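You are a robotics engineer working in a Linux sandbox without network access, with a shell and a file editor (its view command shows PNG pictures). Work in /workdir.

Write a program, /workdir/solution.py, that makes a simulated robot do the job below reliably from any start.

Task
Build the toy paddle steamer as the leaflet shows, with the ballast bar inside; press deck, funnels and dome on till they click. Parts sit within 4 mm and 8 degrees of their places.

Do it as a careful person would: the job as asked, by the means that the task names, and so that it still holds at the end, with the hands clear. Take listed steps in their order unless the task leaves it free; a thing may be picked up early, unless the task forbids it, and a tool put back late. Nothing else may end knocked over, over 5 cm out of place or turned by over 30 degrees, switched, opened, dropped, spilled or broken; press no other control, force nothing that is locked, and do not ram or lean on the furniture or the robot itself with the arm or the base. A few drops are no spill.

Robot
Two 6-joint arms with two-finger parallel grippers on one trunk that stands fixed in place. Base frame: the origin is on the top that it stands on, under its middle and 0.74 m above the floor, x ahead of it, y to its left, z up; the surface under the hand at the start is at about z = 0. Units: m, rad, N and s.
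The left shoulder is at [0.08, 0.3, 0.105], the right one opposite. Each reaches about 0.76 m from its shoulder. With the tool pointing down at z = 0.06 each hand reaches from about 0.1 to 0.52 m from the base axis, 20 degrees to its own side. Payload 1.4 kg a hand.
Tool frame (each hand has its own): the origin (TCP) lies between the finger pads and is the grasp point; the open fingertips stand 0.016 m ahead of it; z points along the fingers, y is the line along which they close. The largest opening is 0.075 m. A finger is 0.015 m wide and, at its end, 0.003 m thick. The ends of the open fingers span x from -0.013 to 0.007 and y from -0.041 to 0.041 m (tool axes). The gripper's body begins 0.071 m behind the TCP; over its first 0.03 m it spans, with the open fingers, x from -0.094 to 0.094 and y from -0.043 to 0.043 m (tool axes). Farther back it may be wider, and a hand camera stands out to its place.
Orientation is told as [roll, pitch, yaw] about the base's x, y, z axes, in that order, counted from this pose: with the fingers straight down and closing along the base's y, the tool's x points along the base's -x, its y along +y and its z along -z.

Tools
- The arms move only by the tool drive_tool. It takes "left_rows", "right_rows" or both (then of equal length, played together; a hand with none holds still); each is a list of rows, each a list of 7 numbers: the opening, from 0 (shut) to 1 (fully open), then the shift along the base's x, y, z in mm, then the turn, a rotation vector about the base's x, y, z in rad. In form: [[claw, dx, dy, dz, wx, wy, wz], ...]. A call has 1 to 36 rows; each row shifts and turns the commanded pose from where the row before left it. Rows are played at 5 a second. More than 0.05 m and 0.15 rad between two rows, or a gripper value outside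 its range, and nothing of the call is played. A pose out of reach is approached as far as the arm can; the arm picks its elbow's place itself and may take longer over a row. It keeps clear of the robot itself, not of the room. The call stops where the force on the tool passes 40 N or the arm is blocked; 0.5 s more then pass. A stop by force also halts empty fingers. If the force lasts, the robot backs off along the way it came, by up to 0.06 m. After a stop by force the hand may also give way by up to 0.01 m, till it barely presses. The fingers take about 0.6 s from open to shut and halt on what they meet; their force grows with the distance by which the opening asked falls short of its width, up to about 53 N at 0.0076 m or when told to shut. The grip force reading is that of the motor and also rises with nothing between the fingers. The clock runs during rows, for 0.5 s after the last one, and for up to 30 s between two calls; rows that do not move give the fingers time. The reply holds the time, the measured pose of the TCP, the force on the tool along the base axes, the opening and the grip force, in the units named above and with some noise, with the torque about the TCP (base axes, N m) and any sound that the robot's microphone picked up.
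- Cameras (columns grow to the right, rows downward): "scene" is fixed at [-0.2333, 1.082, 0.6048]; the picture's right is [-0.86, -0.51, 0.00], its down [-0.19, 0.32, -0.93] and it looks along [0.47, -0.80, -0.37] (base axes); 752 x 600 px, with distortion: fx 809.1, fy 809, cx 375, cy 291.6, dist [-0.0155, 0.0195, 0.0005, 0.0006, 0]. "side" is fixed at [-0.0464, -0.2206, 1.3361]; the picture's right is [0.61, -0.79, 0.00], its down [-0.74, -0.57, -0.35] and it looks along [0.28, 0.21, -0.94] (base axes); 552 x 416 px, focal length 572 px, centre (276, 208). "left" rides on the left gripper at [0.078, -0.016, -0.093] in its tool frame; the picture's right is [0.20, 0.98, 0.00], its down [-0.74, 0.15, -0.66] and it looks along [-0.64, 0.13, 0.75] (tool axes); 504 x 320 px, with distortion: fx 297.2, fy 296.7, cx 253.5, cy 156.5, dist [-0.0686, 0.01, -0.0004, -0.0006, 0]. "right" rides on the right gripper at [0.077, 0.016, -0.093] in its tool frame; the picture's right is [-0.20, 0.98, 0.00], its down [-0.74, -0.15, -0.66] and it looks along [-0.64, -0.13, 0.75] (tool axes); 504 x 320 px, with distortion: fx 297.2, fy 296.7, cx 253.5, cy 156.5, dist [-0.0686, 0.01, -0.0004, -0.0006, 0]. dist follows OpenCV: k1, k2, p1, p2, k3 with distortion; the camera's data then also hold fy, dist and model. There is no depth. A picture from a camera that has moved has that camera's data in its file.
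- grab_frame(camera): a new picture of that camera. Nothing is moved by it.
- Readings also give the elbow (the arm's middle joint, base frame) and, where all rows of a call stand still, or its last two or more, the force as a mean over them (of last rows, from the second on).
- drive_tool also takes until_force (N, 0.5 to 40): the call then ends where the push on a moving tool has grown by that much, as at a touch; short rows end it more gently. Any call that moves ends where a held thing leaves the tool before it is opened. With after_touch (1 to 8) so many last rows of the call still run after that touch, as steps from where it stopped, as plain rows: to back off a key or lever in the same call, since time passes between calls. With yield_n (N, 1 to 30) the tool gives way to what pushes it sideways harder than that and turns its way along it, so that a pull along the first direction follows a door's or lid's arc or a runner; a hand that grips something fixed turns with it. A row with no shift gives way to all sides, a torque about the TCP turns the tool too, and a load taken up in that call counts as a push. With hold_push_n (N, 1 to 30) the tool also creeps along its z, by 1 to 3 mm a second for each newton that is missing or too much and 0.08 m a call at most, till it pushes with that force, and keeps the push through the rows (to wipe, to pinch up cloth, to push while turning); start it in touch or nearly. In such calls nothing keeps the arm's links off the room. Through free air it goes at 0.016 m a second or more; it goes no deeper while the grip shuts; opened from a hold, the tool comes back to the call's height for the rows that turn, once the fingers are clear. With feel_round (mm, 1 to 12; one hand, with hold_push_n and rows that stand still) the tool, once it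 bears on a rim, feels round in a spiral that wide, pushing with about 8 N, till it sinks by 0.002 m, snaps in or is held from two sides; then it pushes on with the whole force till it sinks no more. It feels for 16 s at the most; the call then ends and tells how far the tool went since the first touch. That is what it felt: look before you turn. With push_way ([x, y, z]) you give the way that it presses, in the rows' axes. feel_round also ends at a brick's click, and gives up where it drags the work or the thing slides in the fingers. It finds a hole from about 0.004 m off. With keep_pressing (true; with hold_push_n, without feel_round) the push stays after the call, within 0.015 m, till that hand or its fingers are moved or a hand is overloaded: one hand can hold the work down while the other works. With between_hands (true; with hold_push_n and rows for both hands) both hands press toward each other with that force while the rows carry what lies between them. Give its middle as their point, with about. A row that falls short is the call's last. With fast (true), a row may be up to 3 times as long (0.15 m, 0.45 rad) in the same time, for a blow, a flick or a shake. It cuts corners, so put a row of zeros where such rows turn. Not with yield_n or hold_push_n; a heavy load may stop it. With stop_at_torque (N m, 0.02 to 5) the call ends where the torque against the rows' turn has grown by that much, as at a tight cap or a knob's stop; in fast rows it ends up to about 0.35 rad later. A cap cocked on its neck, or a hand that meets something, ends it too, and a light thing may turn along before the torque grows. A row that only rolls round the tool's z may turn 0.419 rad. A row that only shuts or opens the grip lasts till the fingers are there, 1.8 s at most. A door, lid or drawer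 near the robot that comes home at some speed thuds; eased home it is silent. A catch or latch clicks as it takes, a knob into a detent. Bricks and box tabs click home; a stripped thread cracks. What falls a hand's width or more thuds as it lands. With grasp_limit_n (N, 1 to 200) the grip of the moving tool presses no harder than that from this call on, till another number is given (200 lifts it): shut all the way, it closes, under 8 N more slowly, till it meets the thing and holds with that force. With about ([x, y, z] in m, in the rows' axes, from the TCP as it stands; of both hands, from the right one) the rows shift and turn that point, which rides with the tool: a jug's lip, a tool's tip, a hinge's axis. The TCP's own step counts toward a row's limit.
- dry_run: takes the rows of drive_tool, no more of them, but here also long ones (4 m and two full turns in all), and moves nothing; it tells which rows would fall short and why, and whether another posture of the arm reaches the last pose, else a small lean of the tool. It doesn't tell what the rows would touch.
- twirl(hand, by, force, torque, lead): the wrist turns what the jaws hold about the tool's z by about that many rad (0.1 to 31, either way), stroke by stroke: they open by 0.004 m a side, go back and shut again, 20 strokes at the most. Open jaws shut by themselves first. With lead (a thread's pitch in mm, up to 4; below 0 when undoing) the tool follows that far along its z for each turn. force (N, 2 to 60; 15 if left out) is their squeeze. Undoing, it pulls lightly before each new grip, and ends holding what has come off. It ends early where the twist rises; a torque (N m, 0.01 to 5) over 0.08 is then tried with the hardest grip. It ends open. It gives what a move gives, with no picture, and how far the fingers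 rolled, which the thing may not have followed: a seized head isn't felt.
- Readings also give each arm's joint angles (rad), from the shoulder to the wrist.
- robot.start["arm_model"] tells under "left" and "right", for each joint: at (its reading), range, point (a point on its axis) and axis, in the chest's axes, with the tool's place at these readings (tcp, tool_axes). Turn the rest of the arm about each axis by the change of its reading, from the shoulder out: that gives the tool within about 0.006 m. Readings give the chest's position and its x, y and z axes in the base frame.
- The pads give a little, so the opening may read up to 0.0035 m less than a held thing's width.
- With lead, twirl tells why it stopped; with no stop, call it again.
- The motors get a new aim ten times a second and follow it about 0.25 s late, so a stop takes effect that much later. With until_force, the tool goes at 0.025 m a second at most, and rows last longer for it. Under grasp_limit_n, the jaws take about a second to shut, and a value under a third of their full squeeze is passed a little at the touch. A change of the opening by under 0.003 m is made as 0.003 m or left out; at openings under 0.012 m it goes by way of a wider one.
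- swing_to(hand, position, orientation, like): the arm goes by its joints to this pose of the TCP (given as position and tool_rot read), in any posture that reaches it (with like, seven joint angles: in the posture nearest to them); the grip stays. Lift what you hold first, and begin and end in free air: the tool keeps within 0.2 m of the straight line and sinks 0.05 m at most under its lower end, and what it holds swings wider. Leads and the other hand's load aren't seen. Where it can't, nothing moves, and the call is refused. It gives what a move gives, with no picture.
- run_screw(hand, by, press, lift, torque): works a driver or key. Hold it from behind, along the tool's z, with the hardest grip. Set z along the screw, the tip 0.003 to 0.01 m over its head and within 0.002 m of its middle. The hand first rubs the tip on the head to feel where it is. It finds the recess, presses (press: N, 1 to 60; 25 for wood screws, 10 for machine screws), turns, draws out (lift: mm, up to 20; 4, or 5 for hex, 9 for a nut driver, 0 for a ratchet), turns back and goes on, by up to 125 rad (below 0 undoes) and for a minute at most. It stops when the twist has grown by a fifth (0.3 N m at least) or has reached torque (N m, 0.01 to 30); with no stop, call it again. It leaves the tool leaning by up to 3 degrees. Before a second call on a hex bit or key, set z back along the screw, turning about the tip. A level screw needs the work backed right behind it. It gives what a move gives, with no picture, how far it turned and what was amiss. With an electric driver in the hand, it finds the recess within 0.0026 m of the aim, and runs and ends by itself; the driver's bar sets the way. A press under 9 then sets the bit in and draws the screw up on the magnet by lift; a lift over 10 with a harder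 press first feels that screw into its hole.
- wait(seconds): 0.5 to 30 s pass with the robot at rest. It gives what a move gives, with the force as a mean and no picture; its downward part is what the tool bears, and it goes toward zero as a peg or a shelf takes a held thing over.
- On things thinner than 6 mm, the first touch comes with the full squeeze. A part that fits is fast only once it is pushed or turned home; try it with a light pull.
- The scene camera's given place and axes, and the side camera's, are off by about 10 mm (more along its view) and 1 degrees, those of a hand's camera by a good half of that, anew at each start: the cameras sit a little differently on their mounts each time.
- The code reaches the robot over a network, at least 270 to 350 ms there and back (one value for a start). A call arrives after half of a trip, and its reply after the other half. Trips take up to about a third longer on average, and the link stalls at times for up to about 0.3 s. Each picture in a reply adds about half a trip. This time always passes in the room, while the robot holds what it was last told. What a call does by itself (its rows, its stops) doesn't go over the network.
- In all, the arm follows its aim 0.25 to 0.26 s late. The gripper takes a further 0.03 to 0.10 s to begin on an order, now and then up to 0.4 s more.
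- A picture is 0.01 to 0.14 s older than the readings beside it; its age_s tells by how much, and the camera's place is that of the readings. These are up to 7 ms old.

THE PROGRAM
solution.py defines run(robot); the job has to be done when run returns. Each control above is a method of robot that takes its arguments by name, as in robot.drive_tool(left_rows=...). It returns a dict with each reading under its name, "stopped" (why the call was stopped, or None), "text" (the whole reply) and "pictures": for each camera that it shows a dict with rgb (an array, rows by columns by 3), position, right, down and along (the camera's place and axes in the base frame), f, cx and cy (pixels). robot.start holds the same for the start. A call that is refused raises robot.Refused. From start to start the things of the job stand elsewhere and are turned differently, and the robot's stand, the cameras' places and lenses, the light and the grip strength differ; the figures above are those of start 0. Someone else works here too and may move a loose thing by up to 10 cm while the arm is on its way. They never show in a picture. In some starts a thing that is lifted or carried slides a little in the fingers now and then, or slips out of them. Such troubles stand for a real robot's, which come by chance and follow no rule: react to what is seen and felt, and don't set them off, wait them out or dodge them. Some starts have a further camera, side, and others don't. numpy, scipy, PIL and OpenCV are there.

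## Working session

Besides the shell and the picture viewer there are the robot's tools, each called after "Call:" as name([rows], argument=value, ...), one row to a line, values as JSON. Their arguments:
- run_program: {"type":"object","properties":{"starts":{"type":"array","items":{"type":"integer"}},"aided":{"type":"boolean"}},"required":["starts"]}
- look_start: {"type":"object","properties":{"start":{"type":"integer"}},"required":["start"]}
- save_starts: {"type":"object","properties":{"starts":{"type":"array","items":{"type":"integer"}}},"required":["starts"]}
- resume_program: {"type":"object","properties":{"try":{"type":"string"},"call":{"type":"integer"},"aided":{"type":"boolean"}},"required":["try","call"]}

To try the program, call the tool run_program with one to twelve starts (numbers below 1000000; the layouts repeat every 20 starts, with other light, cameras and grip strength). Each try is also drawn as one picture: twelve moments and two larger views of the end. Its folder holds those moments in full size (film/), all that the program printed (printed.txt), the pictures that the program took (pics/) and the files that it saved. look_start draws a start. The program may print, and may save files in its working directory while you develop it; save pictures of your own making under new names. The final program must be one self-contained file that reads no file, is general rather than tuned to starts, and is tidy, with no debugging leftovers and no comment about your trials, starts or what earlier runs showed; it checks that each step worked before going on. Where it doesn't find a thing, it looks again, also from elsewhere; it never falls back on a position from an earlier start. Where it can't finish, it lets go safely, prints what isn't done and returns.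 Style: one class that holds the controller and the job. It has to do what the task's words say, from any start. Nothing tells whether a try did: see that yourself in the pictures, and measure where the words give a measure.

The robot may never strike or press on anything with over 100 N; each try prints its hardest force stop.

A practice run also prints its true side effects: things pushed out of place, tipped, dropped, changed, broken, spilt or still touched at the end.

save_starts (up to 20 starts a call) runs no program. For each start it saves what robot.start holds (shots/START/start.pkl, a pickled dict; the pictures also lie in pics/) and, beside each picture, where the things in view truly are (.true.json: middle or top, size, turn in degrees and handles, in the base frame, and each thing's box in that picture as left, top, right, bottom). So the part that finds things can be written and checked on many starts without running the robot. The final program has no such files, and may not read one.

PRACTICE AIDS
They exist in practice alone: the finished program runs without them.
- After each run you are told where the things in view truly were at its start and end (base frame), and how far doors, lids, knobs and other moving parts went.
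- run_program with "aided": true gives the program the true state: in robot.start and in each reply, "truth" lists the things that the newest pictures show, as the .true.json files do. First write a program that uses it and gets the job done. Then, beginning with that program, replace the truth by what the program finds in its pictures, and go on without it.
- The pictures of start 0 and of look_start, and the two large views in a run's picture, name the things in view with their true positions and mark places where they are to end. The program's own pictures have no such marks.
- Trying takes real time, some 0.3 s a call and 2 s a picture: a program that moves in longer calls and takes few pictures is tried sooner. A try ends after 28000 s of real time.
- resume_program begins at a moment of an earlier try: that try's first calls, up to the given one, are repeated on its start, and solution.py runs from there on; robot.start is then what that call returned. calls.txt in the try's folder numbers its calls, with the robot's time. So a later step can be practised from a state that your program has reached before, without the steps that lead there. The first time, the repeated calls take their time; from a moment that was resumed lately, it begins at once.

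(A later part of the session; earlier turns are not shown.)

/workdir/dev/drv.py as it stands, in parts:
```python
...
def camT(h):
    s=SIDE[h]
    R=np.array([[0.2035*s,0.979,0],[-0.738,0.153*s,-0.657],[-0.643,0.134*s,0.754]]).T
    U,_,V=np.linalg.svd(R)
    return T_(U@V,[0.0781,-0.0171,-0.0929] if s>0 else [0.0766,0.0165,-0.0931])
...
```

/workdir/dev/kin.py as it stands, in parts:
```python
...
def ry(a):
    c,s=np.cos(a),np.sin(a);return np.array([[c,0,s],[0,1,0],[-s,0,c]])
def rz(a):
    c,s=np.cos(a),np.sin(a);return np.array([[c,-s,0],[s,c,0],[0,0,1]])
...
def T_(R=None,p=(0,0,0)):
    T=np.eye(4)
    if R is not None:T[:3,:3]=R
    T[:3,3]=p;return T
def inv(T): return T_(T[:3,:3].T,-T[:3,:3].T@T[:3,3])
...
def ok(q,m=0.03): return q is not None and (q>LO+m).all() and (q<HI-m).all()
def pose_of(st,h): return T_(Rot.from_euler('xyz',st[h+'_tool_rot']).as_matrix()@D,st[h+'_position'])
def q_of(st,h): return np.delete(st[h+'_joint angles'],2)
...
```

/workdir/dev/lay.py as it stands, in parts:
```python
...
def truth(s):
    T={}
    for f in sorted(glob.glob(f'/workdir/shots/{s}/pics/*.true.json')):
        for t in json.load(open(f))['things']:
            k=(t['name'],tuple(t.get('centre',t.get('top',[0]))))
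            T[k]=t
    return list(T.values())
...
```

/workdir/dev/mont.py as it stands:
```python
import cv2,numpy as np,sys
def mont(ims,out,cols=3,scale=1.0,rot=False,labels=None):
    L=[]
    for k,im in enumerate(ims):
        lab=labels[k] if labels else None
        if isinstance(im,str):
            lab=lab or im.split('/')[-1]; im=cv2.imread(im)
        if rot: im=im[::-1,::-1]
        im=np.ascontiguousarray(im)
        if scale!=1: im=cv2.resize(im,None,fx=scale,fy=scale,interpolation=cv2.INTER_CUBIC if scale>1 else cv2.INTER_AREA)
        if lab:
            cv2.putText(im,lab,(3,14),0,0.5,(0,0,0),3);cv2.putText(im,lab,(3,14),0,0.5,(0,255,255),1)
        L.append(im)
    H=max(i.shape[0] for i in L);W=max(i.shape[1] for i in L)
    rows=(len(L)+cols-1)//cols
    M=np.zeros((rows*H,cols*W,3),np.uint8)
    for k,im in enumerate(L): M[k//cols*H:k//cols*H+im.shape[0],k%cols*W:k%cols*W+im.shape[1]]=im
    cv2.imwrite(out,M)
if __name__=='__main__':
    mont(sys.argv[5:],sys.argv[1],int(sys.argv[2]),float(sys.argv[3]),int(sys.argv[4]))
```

View /workdir/v/b.png

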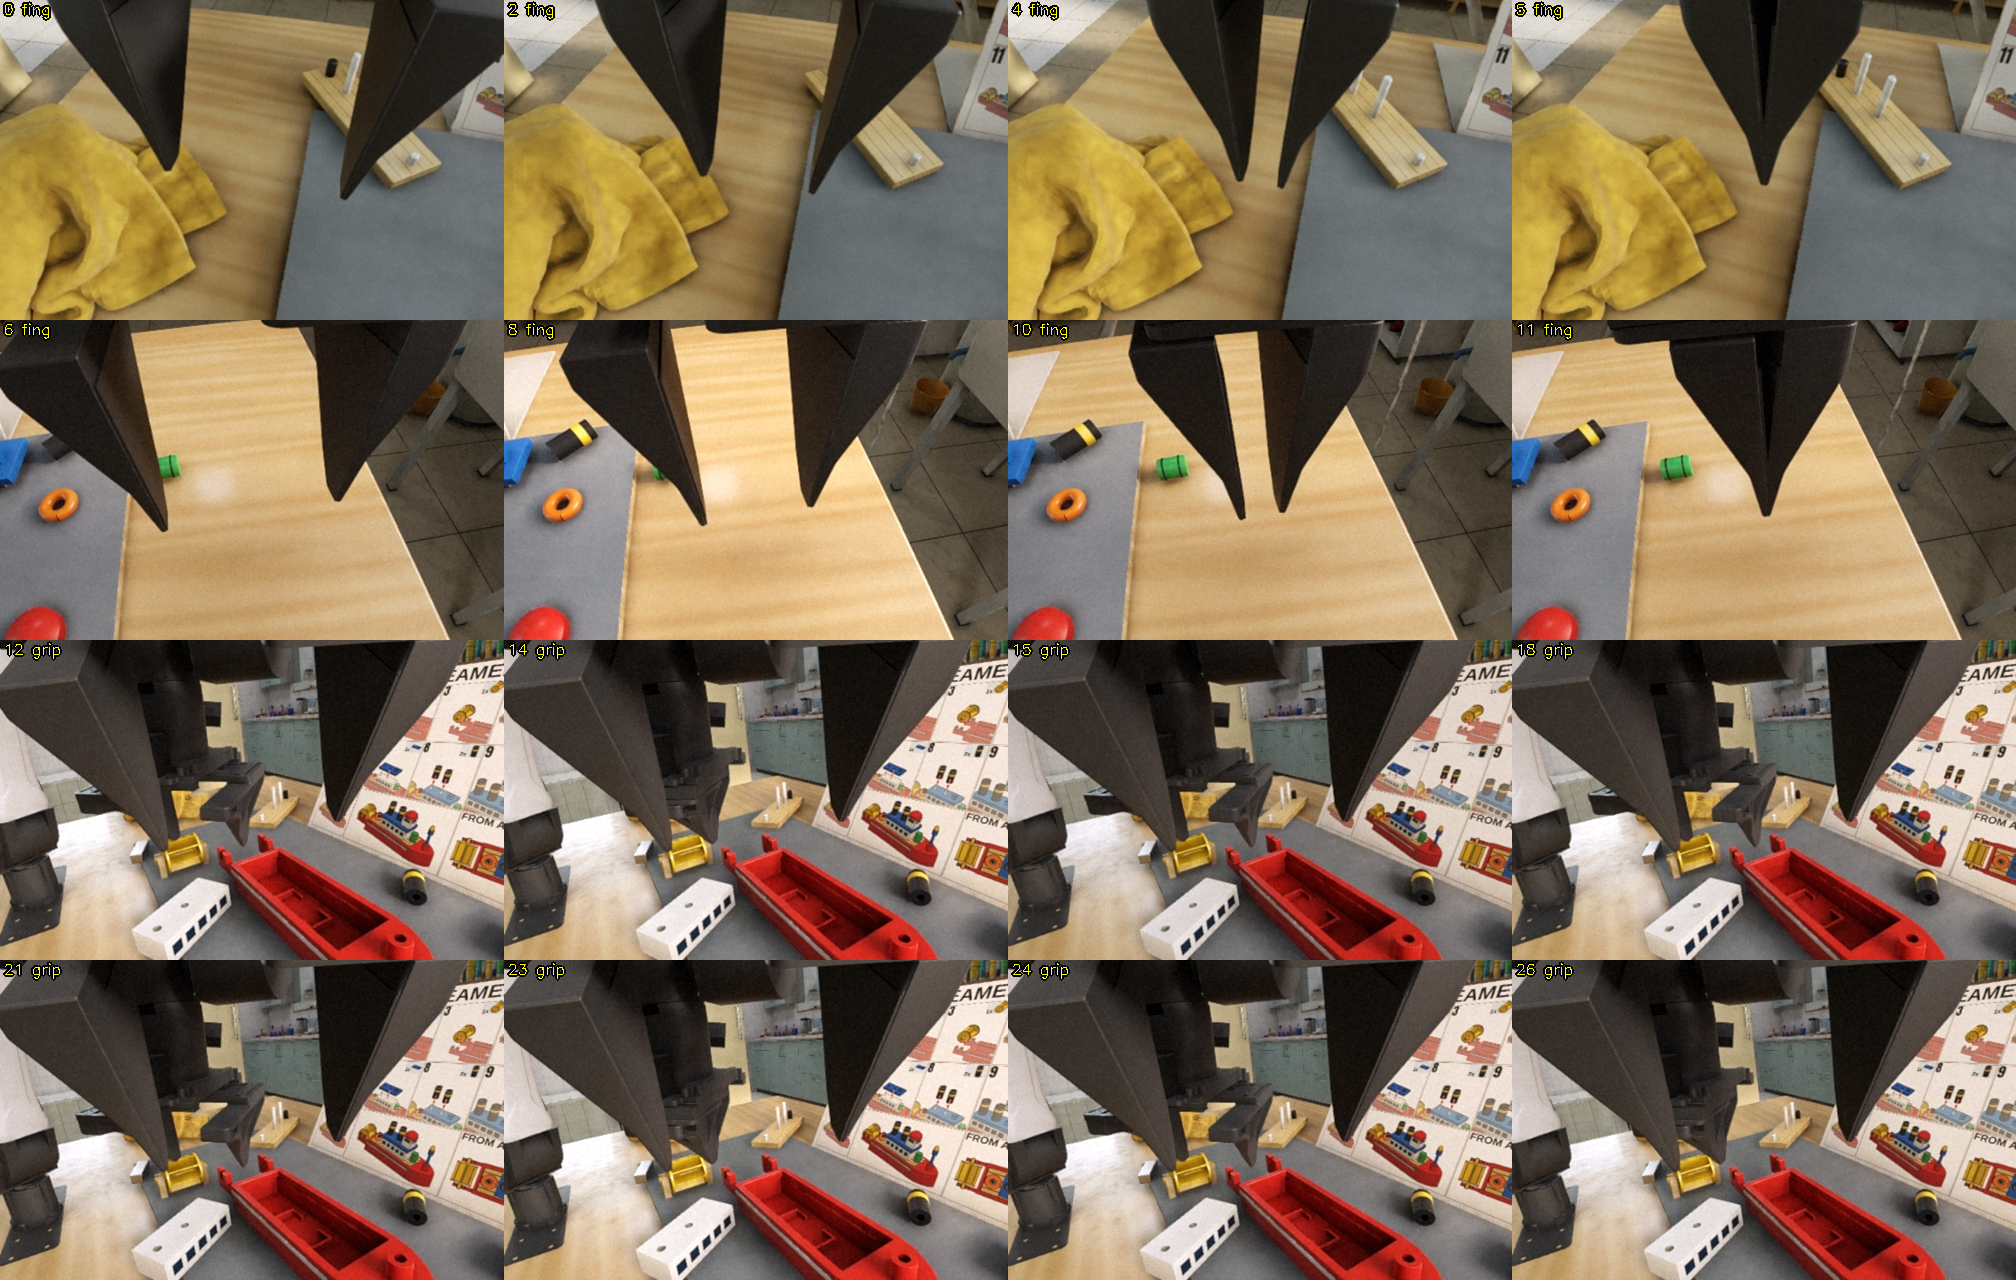

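View /workdir/v/a.png

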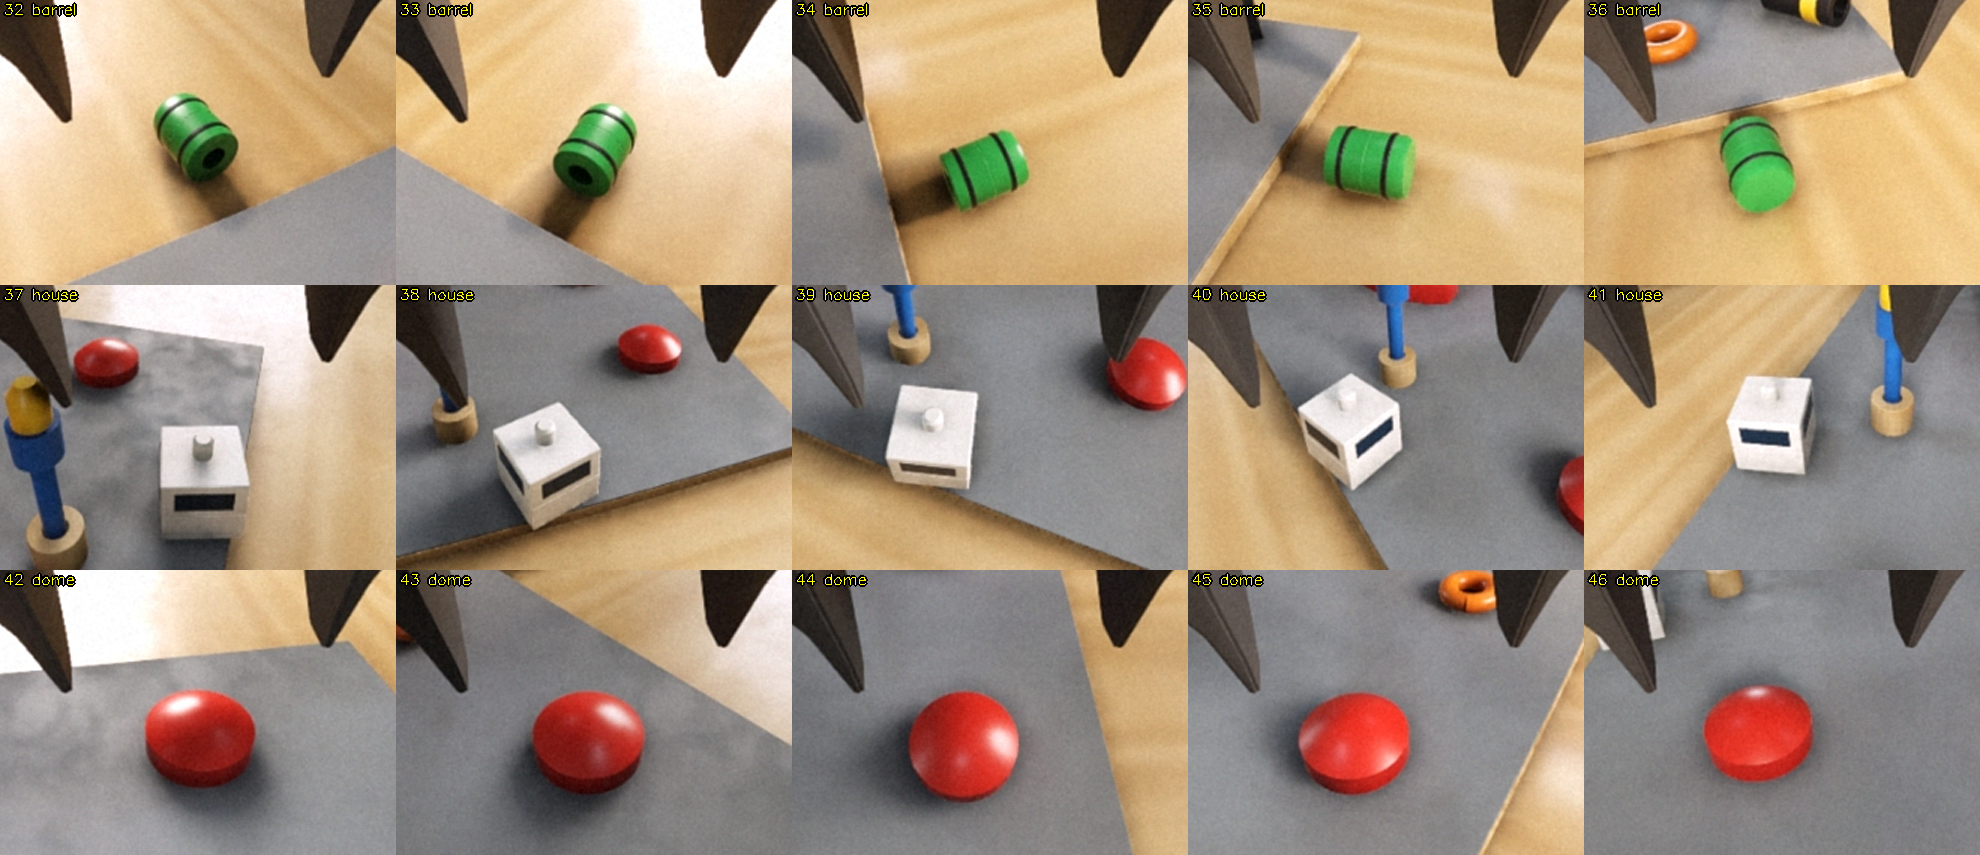

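```bash
cd /workdir && cat > dev/vis0.py <<'E'
import numpy as np,cv2
from types import SimpleNamespace as NS
from scipy.spatial import ConvexHull
from kin import *
from drv import camT
MATS=['none','red','yellow','blue','green','orange','white','black','wood','steel','hole','grey','finger']
def boxv(x,y,z): return np.array([(a,b,c) for a in x for b in y for c in z],float)
def lathev(prof,x=0,y=0,n=32):
    a=(np.arange(n)+.5)*2*np.pi/n;k=2/(1+np.cos(np.pi/n))
    return np.vstack([np.c_[x+k*r*np.cos(a),y+k*r*np.sin(a),np.full(n,z)] for r,z in prof])
def pm(v):return (-v,v)
def solid(mat,V):
    V=np.asarray(V,float)/1000;H=ConvexHull(V);eq=H.equations
    E=[(*np.delete(H.simplices[i],k),i,j) for i in range(len(eq)) for k,j in enumerate(H.neighbors[i]) if i<j and eq[i,:3]@eq[j,:3]<0.99999]
    E=np.array(E);c=(V.min(0)+V.max(0))/2
    return NS(mat=MATS.index(mat),V=V,planes=np.unique(eq.round(6),axis=0),ev=E[:,:2],na=eq[E[:,2],:3],nb=eq[E[:,3],:3],c=c,r=np.linalg.norm(V-c,axis=1).max())
def model(parts):
    S=[solid(m,V) for m,V in parts];off=np.cumsum([0]+[len(s.V) for s in S])
    V=np.vstack([s.V for s in S]);ev=np.vstack([s.ev+o for s,o in zip(S,off)])
    na=np.vstack([s.na for s in S]);nb=np.vstack([s.nb for s in S])
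    return NS(solids=S,V=V,ev=ev,na=na,nb=nb,sharp=(na*nb).sum(1)<0.8,mat=np.concatenate([[s.mat]*len(s.ev) for s in S]),c=np.array([s.c for s in S]),r=np.array([s.r for s in S]))
def tp(T,X): return X@T[:3,:3].T+T[:3,3]
def cast(items,dirs):
    """items: (model, pose in camera frame); dirs (N,3) with z=1."""
    N=len(dirs);depth=np.full(N,np.inf);mat=np.zeros(N,int);nrm=np.zeros((N,3));who=np.full(N,-1)
    u=dirs/np.linalg.norm(dirs,axis=1,keepdims=True)
    for k,(m,T) in enumerate(items):
        c=tp(T,m.c);near=(c*c).sum(1)-(u@c.T)**2<m.r**2
        if not near.any():continue
        o=-T[:3,:3].T@T[:3,3];d=dirs@T[:3,:3]
        for s,sel in zip(m.solids,near.T):
            i=np.flatnonzero(sel)
            if not len(i):continue
            den=d[i]@s.planes[:,:3].T;t=-(s.planes[:,:3]@o+s.planes[:,3])/np.where(den==0,1e-12,den)
            tin=np.where(den<0,t,-np.inf);f=tin.argmax(1);t0=tin[np.arange(len(i)),f]
            hit=(t0<np.where(den>=0,t,np.inf).min(1))&(t0>0)&(t0<depth[i]);j=i[hit]
            depth[j]=t0[hit];mat[j]=s.mat;who[j]=k;nrm[j]=s.planes[f[hit],:3]@T[:3,:3].T
    return depth,mat,nrm,who
def frame(p):
    K=np.array([[p['f'],0,p['cx']],[0,p.get('fy',p['f']),p['cy']],[0,0,1]]);h,w=p['rgb'].shape[:2]
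    mx,my=cv2.initUndistortRectifyMap(K,np.array(p.get('dist',np.zeros(5)),float),None,K,(w,h),cv2.CV_32FC1)
    rgb=cv2.remap(p['rgb'].astype(np.float32),mx,my,cv2.INTER_CUBIC,borderMode=cv2.BORDER_REPLICATE)
    U,_,V=np.linalg.svd(np.c_[p['right'],p['down'],p['along']])
    F=cv2.GaussianBlur(rgb@np.float32([[0.299,0.587,0.114],[0.35,-0.29,-0.06],[-0.12,-0.23,0.35]]).T,(0,0),0.6)
    return NS(rgb=rgb,F=F,f=np.array([K[0,0],K[1,1]]),c=K[:2,2].copy(),size=np.array([w,h]),T=T_(U@V,p['position']))
def proj(fr,X): return X[...,:2]/X[...,2:]*fr.f+fr.c
def rays(fr,uv): return np.c_[(uv-fr.c)/fr.f,np.ones(len(uv))]
def edges(fr,m,T,others=(),step=3.0,sil_only=False):
    o=-T[:3,:3].T@T[:3,3];A=m.V[m.ev[:,0]];B=m.V[m.ev[:,1]];v=o-A;v/=np.linalg.norm(v,axis=1,keepdims=True)
    fa=(m.na*v).sum(1);fb=(m.nb*v).sum(1);sil=fa*fb<0
    Ac,Bc=tp(T,A),tp(T,B)
    e=np.flatnonzero((sil|(m.sharp&(fa>0)&(fb>0)&(not sil_only)))&(Ac[:,2]>0.015)&(Bc[:,2]>0.015))
    dv=proj(fr,Bc[e])-proj(fr,Ac[e]);L=np.linalg.norm(dv,axis=1)+1e-9;cum=np.r_[0,np.cumsum(L)]
    s=np.arange(step/2,cum[-1],step);k=np.searchsorted(cum,s)-1;t=(s-cum[k])/L[k];n=np.c_[-dv[k,1],dv[k,0]]/L[k,None];e=e[k]
    t=t*Ac[e,2]/(t*Ac[e,2]+(1-t)*Bc[e,2])
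    X=A[e]+(B[e]-A[e])*t[:,None];Xc=tp(T,X);uv=proj(fr,Xc)
    g=((uv>3)&(uv<fr.size-4)).all(1);e,t,n,X,Xc,uv=e[g],t[g],n[g],X[g],Xc[g],uv[g];N=len(e)
    dep,mat,nr,who=[a.reshape(5,N,*a.shape[1:]) for a in cast([(m,T),*others],rays(fr,np.vstack([uv+n*q for q in(0,-0.6,0.6,-2.5,2.5)])))]
    z=Xc[:,2];vis=dep[0]>z-0.0003
    with np.errstate(invalid='ignore'):
        diff=(mat[1]!=mat[2])|((nr[1]*nr[2]).sum(1)<0.8)|(abs(dep[1]-dep[2])>0.004)
    blocked=((who[3:]>0)&(dep[3:]<z-0.003)).any(0)
    clean=(mat[1]==mat[3])&(mat[2]==mat[4])&(((nr[1]*nr[3]).sum(1)>0.8)|(mat[1]==0))&(((nr[2]*nr[4]).sum(1)>0.8)|(mat[2]==0))
    g=vis&diff&~blocked
    return NS(X=X[g],uv=uv[g],n=n[g],ma=mat[1][g],mb=mat[2][g],ev=m.ev[e[g]],t=t[g],clean=clean[g])
def search(fr,E,reach):
    s=np.arange(-reach-1,reach+1.01,0.5);tg=np.c_[E.n[:,1],-E.n[:,0]]
    P=0
    for q in(-1,0,1):
        xy=((E.uv+q*tg)[:,None]+E.n[:,None]*s[None,:,None]).astype(np.float32)
        P=P+cv2.remap(fr.F,xy,None,cv2.INTER_CUBIC,borderMode=cv2.BORDER_REPLICATE)/3
    G=np.linalg.norm(P[:,2:]-P[:,:-2],axis=2);a,b,c=G[:,:-2],G[:,1:-1],G[:,2:]
    peak=(b>a)&(b>=c)&(b>1.5);off=s[2:-2]+0.25*(a-c)/np.minimum(a-2*b+c,-1e-6)
    w=np.where(peak,b*b/(b*b+25),0)*np.sqrt(b/(b.max(1,keepdims=True)+1e-6))
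    k=np.argsort(-w,1)[:,:4]
    return np.take_along_axis(np.where(peak,off,0),k,1),np.take_along_axis(w,k,1)
def expT(x): return T_(Rot.from_rotvec(x[3:]).as_matrix(),x[:3])
def logT(T): return np.r_[T[:3,3],Rot.from_matrix(T[:3,:3]).as_rotvec()]
def dpix(fr,Xc,n):
    a=n*fr.f/Xc[:,2:];return np.c_[a,-(a*Xc[:,:2]).sum(1)/Xc[:,2]]
def assign(off,w,d,sig):
    r=off-d[:,None];p=w*np.exp(-0.5*(r/sig)**2);S=p.sum(1)
    return (p*r).sum(1)/(S+1e-9),S/(S+0.15)
def fitcam(fr,Tc,objs,occ=(),sched=((14,7),(10,4),(6,2.5),(4,1.5),(3,1)),prior=(0.01,0.05)):
    T0=Tc.copy();L=np.diag(1/np.repeat(prior,3)**2)
    for reach,sig in sched:
        items=[(m,inv(Tc)@T) for m,T in objs];D_=[]
        for i,(m,T) in enumerate(objs):
            E=edges(fr,*items[i],items[:i]+items[i+1:]+list(occ))
            if len(E.X):D_.append((tp(T,E.X),E.uv,E.n,*search(fr,E,reach)))
        if not D_:return Tc,0,None
        X,uv,n,off,w=[np.concatenate(a) for a in zip(*D_)]
        for it in range(6):
            Xc=tp(inv(Tc),X);d=((proj(fr,Xc)-uv)*n).sum(1);r,W=assign(off,w,d,sig*(1-0.08*it))
            g=dpix(fr,Xc,n);J=-np.c_[g,np.cross(Xc,g)];Wt=W/sig**2*0.3
            H=J.T@(J*Wt[:,None]);Tc=Tc@expT(np.linalg.solve(H+L,J.T@(Wt*r)-L@logT(inv(T0)@Tc)))
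    return Tc,W.mean(),H
def draw(fr,items,scale=2,occ=()):
    im=cv2.resize(np.clip(fr.rgb,0,255).astype(np.uint8)[...,::-1],None,fx=scale,fy=scale,interpolation=cv2.INTER_CUBIC)
    for i,(m,T) in enumerate(items):
        E=edges(fr,m,T,items[:i]+items[i+1:]+list(occ),step=1.5)
        for u,v in ((E.uv+0.5)*scale-0.5).round().astype(int): im[v,u]=(255,255,0) if im[v,u].mean()<150 else (255,0,120)
    return im
E
cat > dev/mod0.py <<'E'
from vis0 import *
P0=dict(h_top=42,h_w=37.5,h_in=30,h_s=-96,h_si=-87.5,h_b=87.5,h_fl=8,h_led=33,h_lw=26,h_tip=145,h_b1x=110,h_b1y=33,h_b2x=130,h_b2y=20,h_so=114,h_sr=9,h_sh=4.7,h_st=56,
 f_end=-143,f_x=-128,f_g=5,f_p=14,f_yi=30,f_yo=37.5,f_z0=25,f_z1=37,f_z2=47,c_x=0,c_l=31.5,c_w=11.5,c_t=3,c_h=13,c_g=13,s_z0=30,s_z1=35,s_x0=-95,s_x1=88,
 d_l=86,d_w=29,d_h=9,d_x0=-70,d_r0=5,d_h0=27,d_x1=-36,d_x2=4,d_r=4,d_h1=61,d_x3=70,d_r3=4,d_h3=19,d_c=1.5,
 k_l=52,k_w=23,k_h=28,k_x1=-40,k_x2=0,k_r=4.6,k_ws=19,k_ww=6,k_z0=10,k_z1=22,
 r_l=55,r_w=26,r_h=10,r_x1=-40,r_x2=0,r_r=4.6,r_bx=36,r_bw=7,r_bh=21,r_c=1.5,
 w_w=16,w_h=30,w_r=4,w_t=38,w_ww=11,w_z0=16,w_z1=25,
 u_r=11,u_h=44,u_z0=28,u_z1=36,u_r0=4.6,u_r1=7,
 o_r=19,o_h=9.5,o_h1=14,o_h2=17,o_t=18,
 b_r=10,b_h=26,b_z0=5,b_z1=7,b_z2=19,b_z3=21,b_ri=4.6,
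 l_R=11.5,l_r=5,
 m_r=4,m_z0=50,m_z1=64,m_r1=8,m_r2=6,m_z2=76,m_t=80,m_r3=3,
 p_r=24,p_yo=26,p_yi=22,p_ar=4,p_al=40,
 a_l=30,a_w=10,a_h=16)
def verts(P):
    p=NS(**P);M={}
    hull=[('red',boxv((p.h_s,p.h_b),pm(p.h_w),(0,p.h_fl))),('red',boxv((p.h_s,p.h_si),pm(p.h_w),(0,p.h_top))),
      ('red',np.array([(x,y*s,z) for x,y in((p.h_b,p.h_w),(p.h_b1x,p.h_b1y),(p.h_b2x,p.h_b2y),(p.h_tip,0.05)) for s in(1,-1) for z in(0,p.h_top)])),
      ('red',lathev([(p.h_sr,p.h_top),(p.h_sr,p.h_st)],p.h_so)),('hole',lathev([(p.h_sh,p.h_top),(p.h_sh,p.h_st+.05)],p.h_so)),]
    for s in(1,-1):
        fy=(s*p.f_yi,s*p.f_yo)
        hull+=[('red',boxv((p.h_s,p.h_b),(s*p.h_in,s*p.h_w),(0,p.h_top))),('red',boxv((p.h_si,p.h_b),(s*p.h_lw,s*p.h_in),(p.h_led-4,p.h_led))),
          ('white',boxv((p.s_x0,p.s_x1),(s*(p.h_w-2),s*(p.h_w+.4)),(p.s_z0,p.s_z1))),
          ('red',boxv((p.f_end,p.h_s),fy,(p.f_z0,p.f_z1))),('red',boxv((p.f_end,p.f_x-p.f_g),fy,(p.f_z1,p.f_z2))),('red',boxv((p.f_x+p.f_g,p.f_x+p.f_p),fy,(p.f_z1,p.f_z2))),
          ('red',boxv((p.c_x+s*p.c_l,p.c_x+s*(p.c_l+p.c_t)),pm(p.c_w+p.c_t),(p.h_fl,p.c_h)))]
        for t in(1,-1):hull.append(('red',boxv((p.c_x+s*p.c_g,p.c_x+s*p.c_l),(t*p.c_w,t*(p.c_w+p.c_t)),(p.h_fl,p.c_h))))
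    M['hull']=hull
    def peg(r,z0,z1,x,c=p.d_c):return lathev([(r,z0),(r,z1-c),(r-c,z1)],x)
    M['deck']=[('wood',boxv(pm(p.d_l),pm(p.d_w),(0,p.d_h))),('black',peg(p.d_r0,p.d_h,p.d_h0,p.d_x0)),('white',peg(p.d_r,p.d_h,p.d_h1,p.d_x1)),('white',peg(p.d_r,p.d_h,p.d_h1,p.d_x2)),('white',peg(p.d_r3,p.d_h,p.d_h3,p.d_x3))]
    M['cabin']=[('white',boxv(pm(p.k_l),pm(p.k_w),(0,p.k_h)))]+[('hole',lathev([(p.k_r,-.05),(p.k_r,p.k_h+.05)],x)) for x in(p.k_x1,p.k_x2)]+[('black',boxv((i*p.k_ws-p.k_ww,i*p.k_ws+p.k_ww),pm(p.k_w+.2),(p.k_z0,p.k_z1))) for i in range(-2,3)]
    M['roof']=[('blue',boxv(pm(p.r_l),pm(p.r_w),(0,p.r_h)))]+[('hole',lathev([(p.r_r,-.05),(p.r_r,p.r_h+.05)],x)) for x in(p.r_x1,p.r_x2)]+[('blue',np.vstack([boxv((p.r_bx-p.r_bw,p.r_bx+p.r_bw),pm(p.r_bw),(p.r_h,p.r_bh-p.r_c)),boxv((p.r_bx-p.r_bw+p.r_c,p.r_bx+p.r_bw-p.r_c),pm(p.r_bw-p.r_c),(p.r_bh,))]))]
    M['house']=[('white',boxv(pm(p.w_w),pm(p.w_w),(0,p.w_h))),('white',peg(p.w_r,p.w_h,p.w_t,0)),('black',boxv(pm(p.w_ww),pm(p.w_w+.2),(p.w_z0,p.w_z1))),('black',boxv(pm(p.w_w+.2),pm(p.w_ww),(p.w_z0,p.w_z1)))]
    M['funnel']=[('black',lathev([(p.u_r,0),(p.u_r,p.u_h)])),('yellow',lathev([(p.u_r+.15,p.u_z0),(p.u_r+.15,p.u_z1)])),('hole',lathev([(p.u_r0,-.05),(p.u_r0,5)])),('hole',lathev([(p.u_r1,35),(p.u_r1,p.u_h+.05)]))]
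    M['dome']=[('red',lathev([(p.o_r,0),(p.o_r,p.o_h),(13.5,p.o_h1),(7,p.o_h2),(1,p.o_t)]))]
    M['barrel']=[('green',lathev([(p.b_r,0),(p.b_r,p.b_h)])),('black',lathev([(p.b_r+.2,p.b_z0),(p.b_r+.2,p.b_z1)])),('black',lathev([(p.b_r+.2,p.b_z2),(p.b_r+.2,p.b_z3)])),('hole',lathev([(p.b_ri,-.05),(p.b_ri,5)]))]
    b=np.arange(16)*np.pi/8
    M['buoy']=[('orange',np.vstack([np.c_[(p.l_R+p.l_r*np.cos(b))*np.cos(a),(p.l_R+p.l_r*np.cos(b))*np.sin(a),p.l_r+p.l_r*np.sin(b)] for a in(i*np.pi/12,(i+1)*np.pi/12)])) for i in range(24)]
    M['mast']=[('blue',lathev([(p.m_r,0),(p.m_r,p.m_z0)])),('blue',lathev([(p.m_r1,p.m_z0),(p.m_r1,p.m_z1)])),('yellow',lathev([(p.m_r2,p.m_z1),(p.m_r2,p.m_z2),(p.m_r3,p.m_t)])),('wood',lathev([(P.get('m_hr',9),0),(P.get('m_hr',9),P.get('m_hh',14))]))]
    sw=lambda V:V[:,[0,2,1]]
    M['wheel']=[('yellow',sw(lathev([(p.p_r,s*p.p_yi),(p.p_r,s*p.p_yo)]))) for s in(1,-1)]+[('yellow',sw(lathev([(p.p_ar,-p.p_al),(p.p_ar,p.p_al)])))]+[('yellow',boxv(pm(P.get('p_pr',23)),pm(p.p_yi),pm(P.get('p_pt',1)))@ry(i*np.pi/4).T) for i in range(4)]
    M['ballast']=[('steel',boxv(pm(p.a_l),pm(p.a_w),(0,p.a_h)))]
    return M
P0.update(m_hr=9,m_hh=14,p_pr=23,p_pt=1)
def build(P): return {k:model(v) for k,v in verts(P).items()}
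NAMES={'toy hull':'hull','toy deck':'deck','toy cabin':'cabin','cabin roof':'roof','toy wheelhouse':'house','toy funnel':'funnel','wheelhouse dome':'dome','toy barrel':'barrel','toy lifebuoy':'buoy','toy mast':'mast','paddle wheel':'wheel','ballast bar':'ballast'}
def truepose(M,t,R=None):
    m=M[NAMES[t['name']]];c=(m.V.min(0)+m.V.max(0))/2
    if R is None:R=rz(np.radians(t['yaw']))
    return T_(R,np.array(t['centre'])-R@c)
def finger_verts(w,s):
    V=np.array([(x,s*(w*500+y),z) for x,y,z in [(3,0,17),(-5,0,17),(3,3,17),(-5,3,17),(-14,0,-71),(-75,0,-71),(-14,28,-71),(-75,28,-71)]])
    return V
def fingers(w): return model([('finger',finger_verts(w,s)) for s in(1,-1)])
E
cat > dev/t1.py <<'E'
from mod0 import *
from mont import mont
import pickle,lay,time,sys
M=build(P0);S=pickle.load(open('../runs/004_start0/shots.pkl','rb'))
objs=[(M[NAMES[t['name']]],truepose(M,t)) for t in lay.truth(0) if t['name'] in NAMES and t['tilt']<12]
ims=[]
for i in map(int,sys.argv[1:]):
    s=S[i];fr=frame(s['pic']);occ=[(fingers(0.075),inv(camT(s['cam'])))]
    t=time.time();Tc,sc,H=fitcam(fr,fr.T,objs,occ);print(i,sc,logT(inv(fr.T)@Tc),time.time()-t)
    ims.append(draw(fr,[(m,inv(Tc)@T) for m,T in objs]+occ))
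mont(ims,'../v/a.png',2,1,True)
E
cd dev; python3 t1.py 26 38 42 33
```

```text
26 0.37550710889005495 [-0.0027  0.0064  0.0085  0.0245 -0.0009  0.025 ] 0.2079317569732666
38 0.30649078709289984 [-0.0112  0.0066  0.0081  0.0203  0.0172  0.0404] 0.2055964469909668
42 0.4550960725661822 [ 0.002   0.0078  0.0041  0.0296 -0.0114  0.0213] 0.19858694076538086
33 0.28136871084359755 [ 0.0149  0.0017 -0.0043 -0.0097 -0.0576  0.0227] 0.23997735977172852
```

View /workdir/v/a.png

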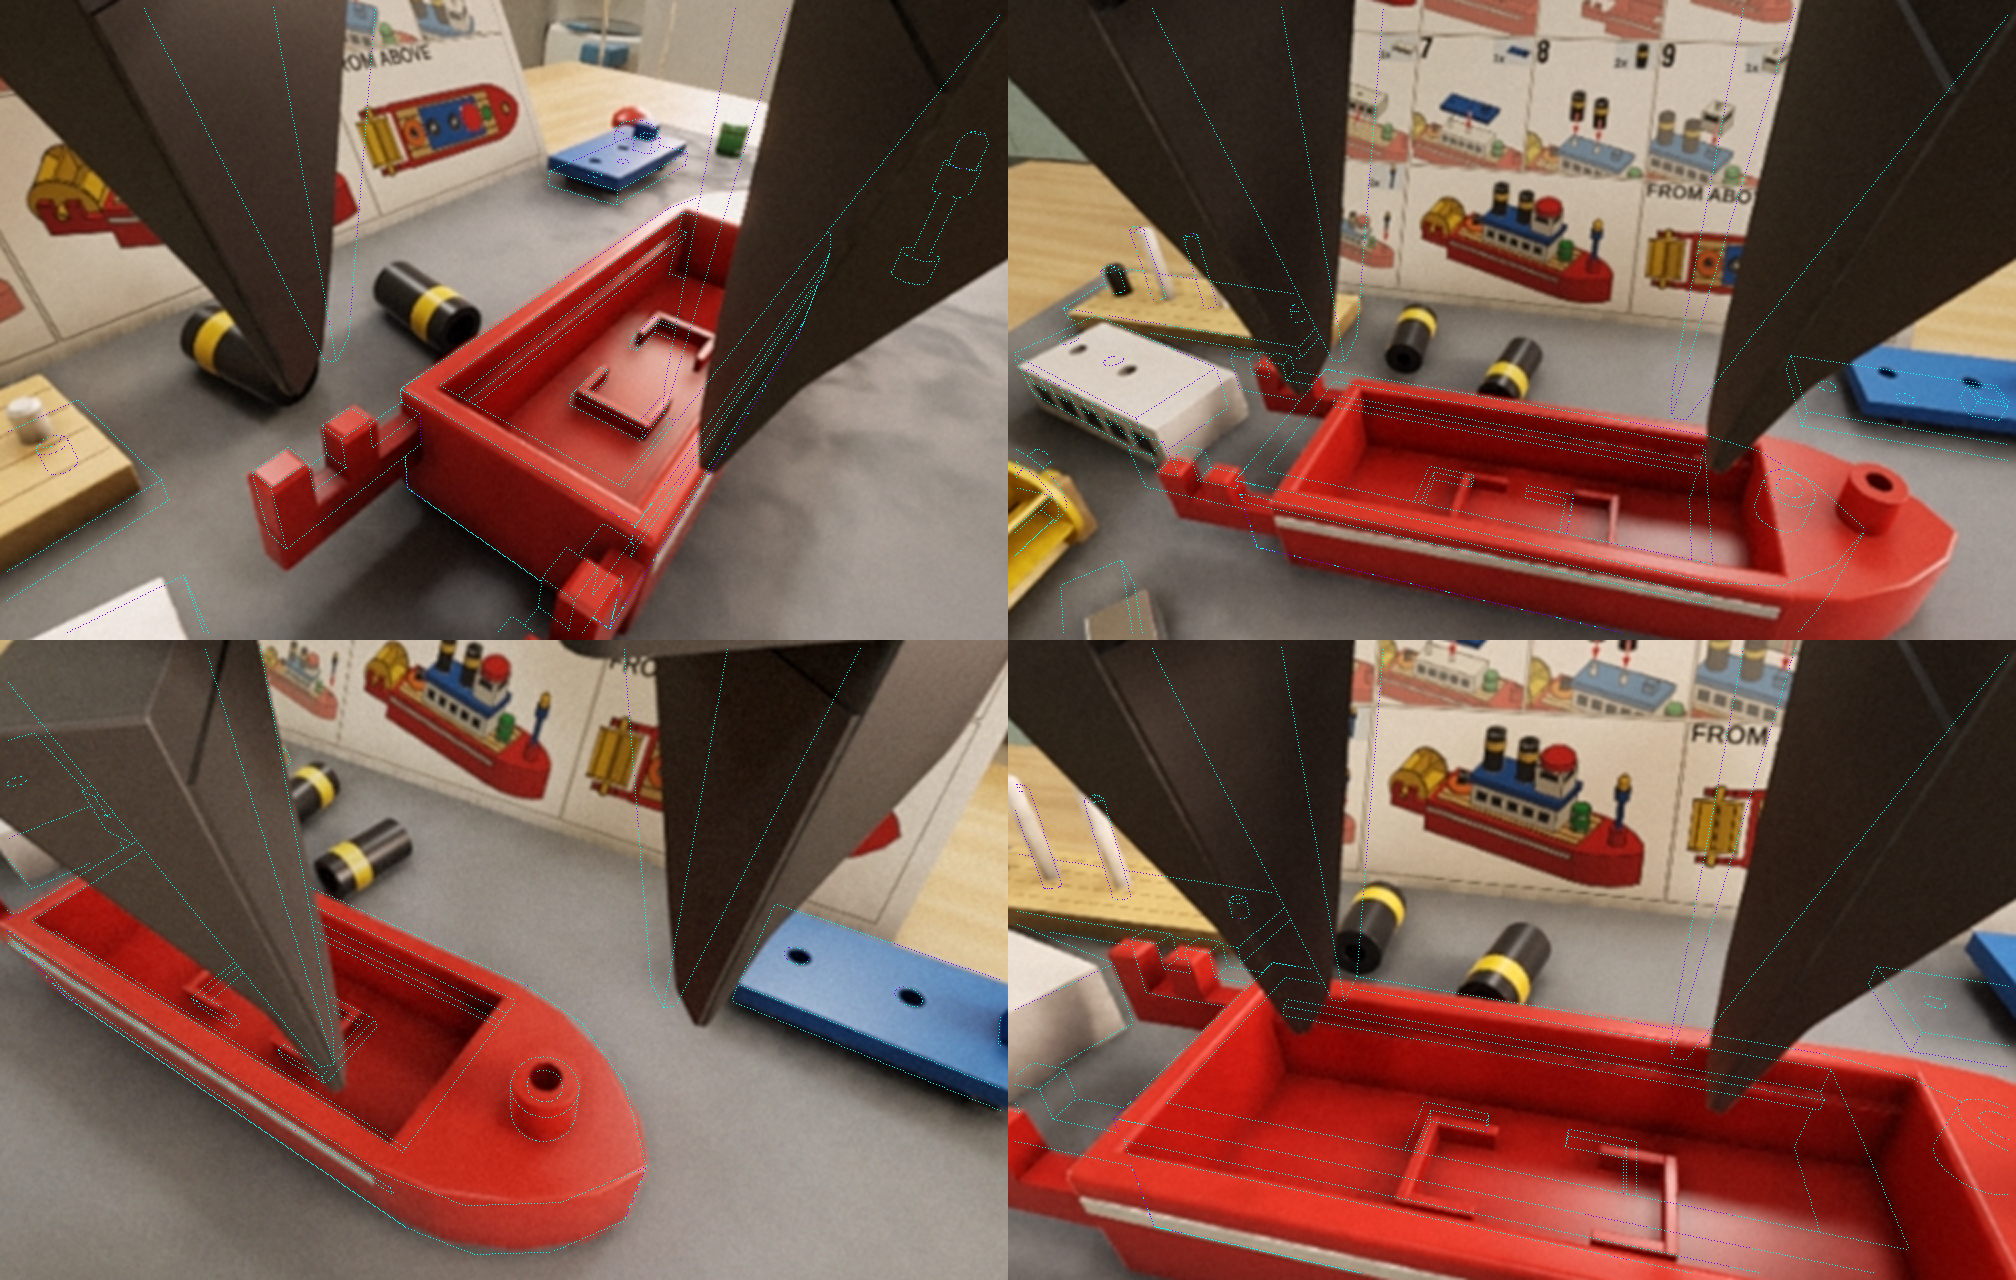

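```bash
cd /workdir/dev && python3 -c "
from mod0 import *
from mont import mont
import pickle
S=pickle.load(open('../runs/005_start18/shots.pkl','rb'))
ims=[]
for i in (0,4,6,10):
    fr=frame(S[i]['pic']);im=(np.clip(fr.rgb/255,0,1)**0.55*255).astype(np.uint8)[100:,:,::-1]
    im=cv2.resize(im,None,fx=2,fy=2,interpolation=cv2.INTER_CUBIC)
    ims.append(im)
for s,box in ((6,(30,0,250,300)),(14,(150,440,420,752)),(13,(130,170,400,420)),(15,(130,420,380,640))):
    im=pickle.load(open(f'../shots/{s}/start.pkl','rb'))['pictures']['scene']['rgb'][box[0]:box[2],box[1]:box[3],::-1]
    im=((im/255)**0.55*255).astype(np.uint8);k=440/im.shape[0];ims.append(cv2.resize(im,None,fx=k,fy=k,interpolation=cv2.INTER_CUBIC)[:440,:504])
ims=ims[:4]+[np.hstack(ims[4:6]),np.hstack(ims[6:])]
mont(ims,'../v/a.png',2)
"
```

```text
(no output)
```

View /workdir/v/a.png

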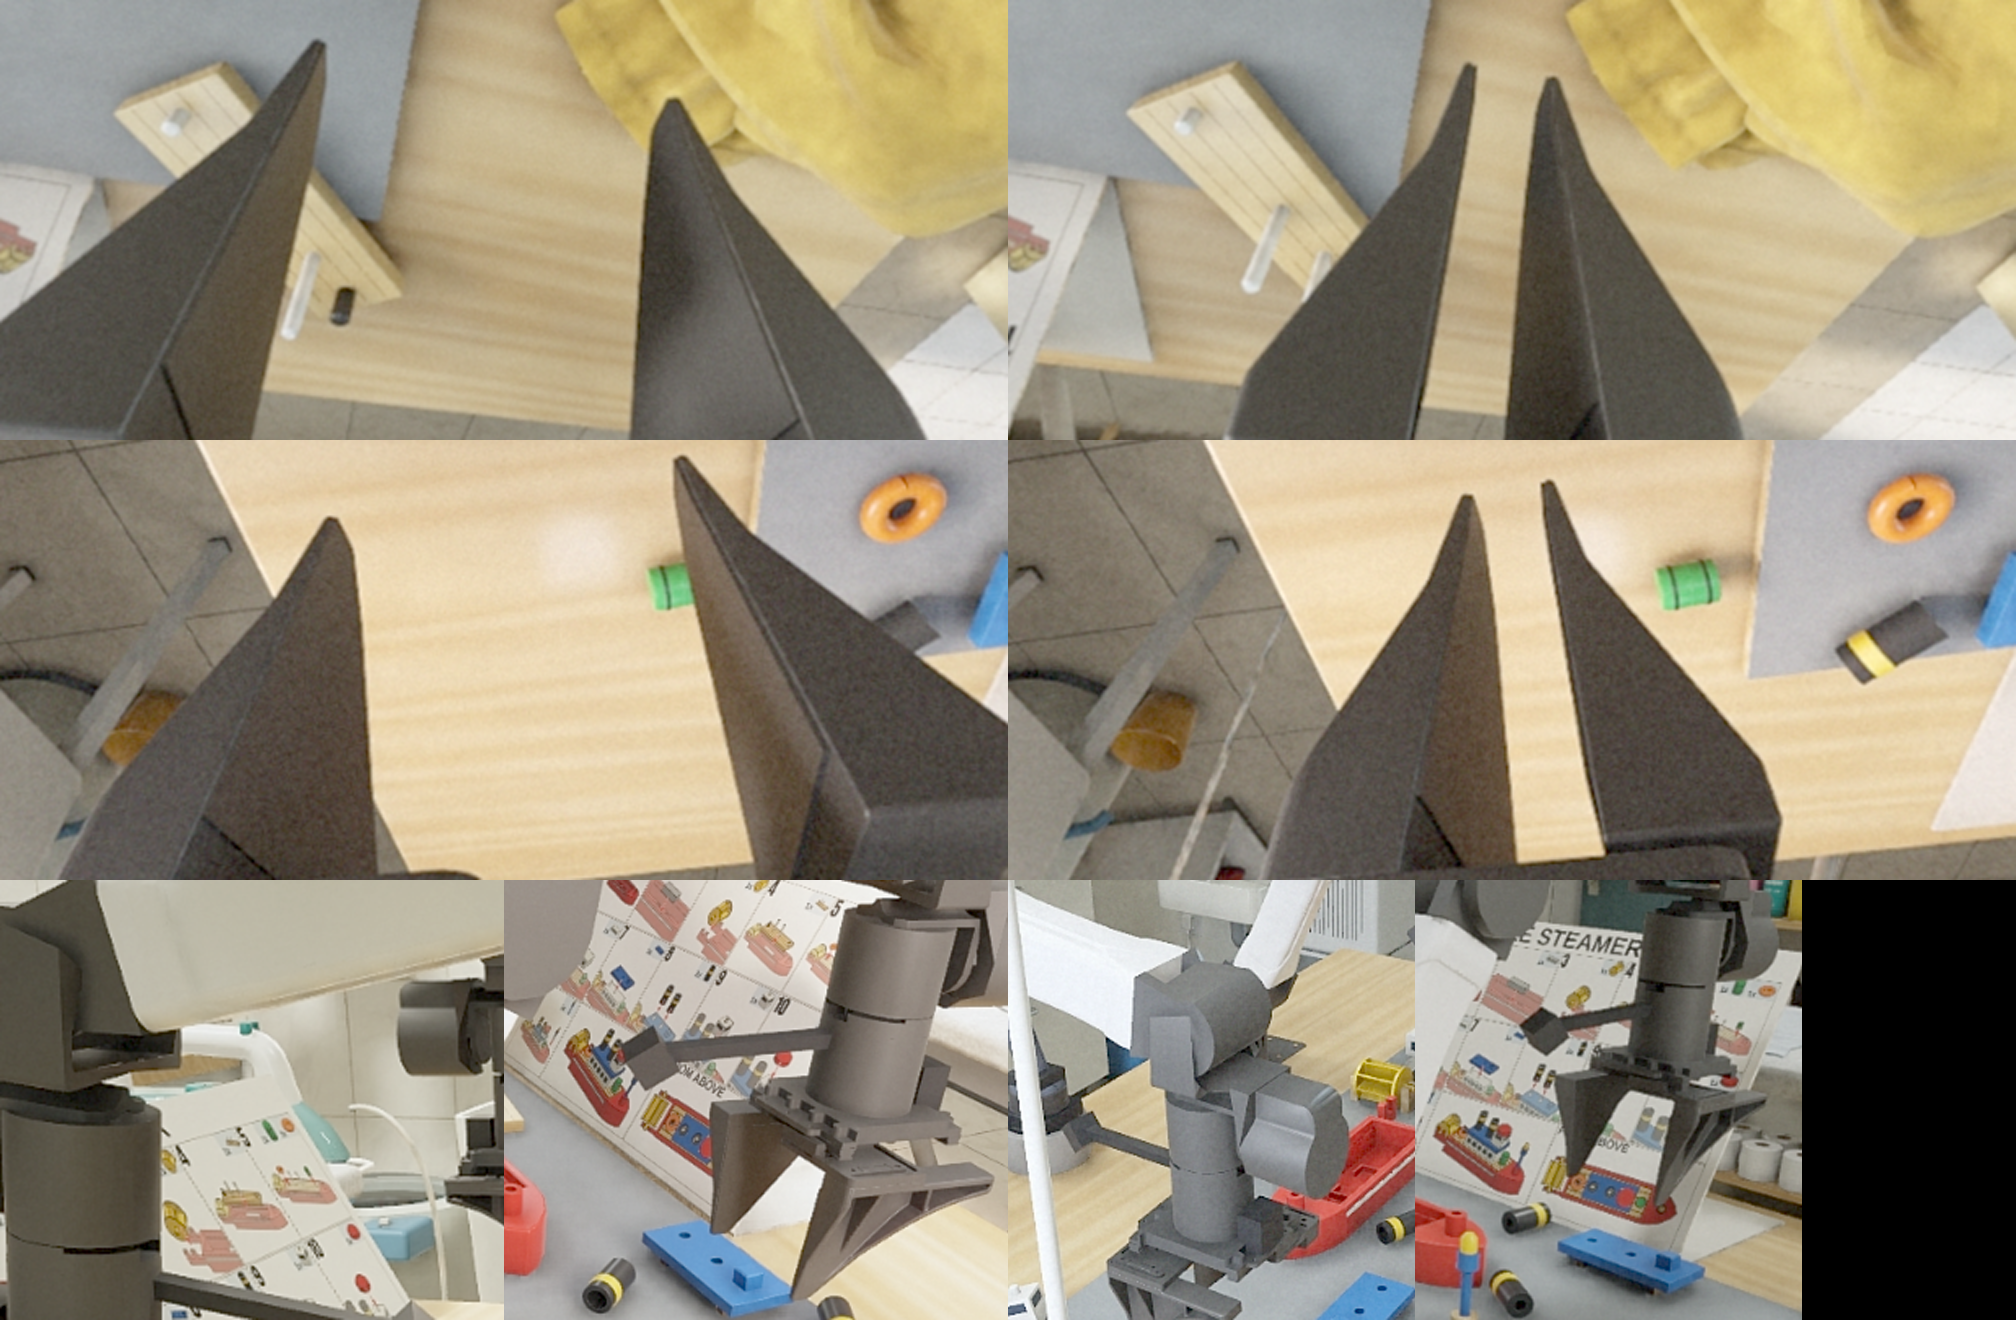

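```bash
cd /workdir/dev && cat > fing0.py <<'E'
from mod0 import *
from scipy.optimize import least_squares
np.set_printoptions(precision=2,suppress=True,linewidth=200)
O=[('left',.0751,-1,dict(A=(162.5,121),B=(157.5,120.5),C=(128.5,159),F=(161.5,137.5),H=(64,316))),
('left',.0751,1,dict(A=(334,149.5),B=(340,150.5),F=(326,165),C=(366.5,195),D=(442.5,285))),
('left',.0151,-1,dict(A=(234,132.5),B=(229,132.5),C=(208.5,177.5),D=(119.5,286))),
('left',.0151,1,dict(A=(269.5,139),B=(275,139),C=(291,186),D=(357,287.5),F=(265,155))),
('right',.0751,-1,dict(B=(164,139),A=(169,139),F=(176.5,155),C=(137.5,177.5),D=(57.5,262.5))),
('right',.0751,1,dict(A=(337.5,109),B=(343,108.5),C=(375,145),H=(432.5,287.5),F=(336.5,125))),
('right',.0151,-1,dict(B=(227.5,127.5),A=(232.5,127.5),C=(210,170),D=(141,267.5),F=(237.5,142.5))),
('right',.0151,1,dict(A=(267.5,121),B=(273,120.5),C=(291,161),D=(377,261),H=(297.5,297.5)))]
fr=NS(f=np.array([297.2,296.7]),c=np.array([253.5,156.5]))
K='ABCDFH';V0=np.array([[5,0,16],[5,2,16],[5,8,-8],[5,25,-45],[-5,0,16],[5,0,-50]],float)
def res(x):
    V=x[:18].reshape(6,3);r=[]
    for h,w,s,o in O:
        m=x[18:24] if h=='left' else x[24:30];C=inv(camT(h)@expT(m/1000))
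        for k,uv in o.items():
            v=V[K.index(k)]/1000;r+=list(proj(fr,tp(C,np.array([v[0],s*(v[1]+w/2),v[2]])))-uv+0.25)
    return np.r_[r,x[18:]/np.tile([4,4,4,10,10,10],2),(V[0,2]-16)/0.5]
r=least_squares(res,np.r_[V0.ravel(),np.zeros(12)]);print(r.x.reshape(-1,3),r.fun.std())
E
python3 fing0.py
```

```text
[[  4.21   0.07  15.82]
 [  4.87   2.16  14.92]
 [  1.35   8.37  -7.04]
 [ -9.18  30.74 -41.62]
 [ -3.38  -0.59  13.95]
 [  1.4    8.44 -57.09]
 [ -3.12  -7.84   4.66]
 [-18.46  41.88  21.72]
 [  5.98  -1.07   2.68]
 [  3.22 -41.79 -33.02]] 2.807542050248996
```

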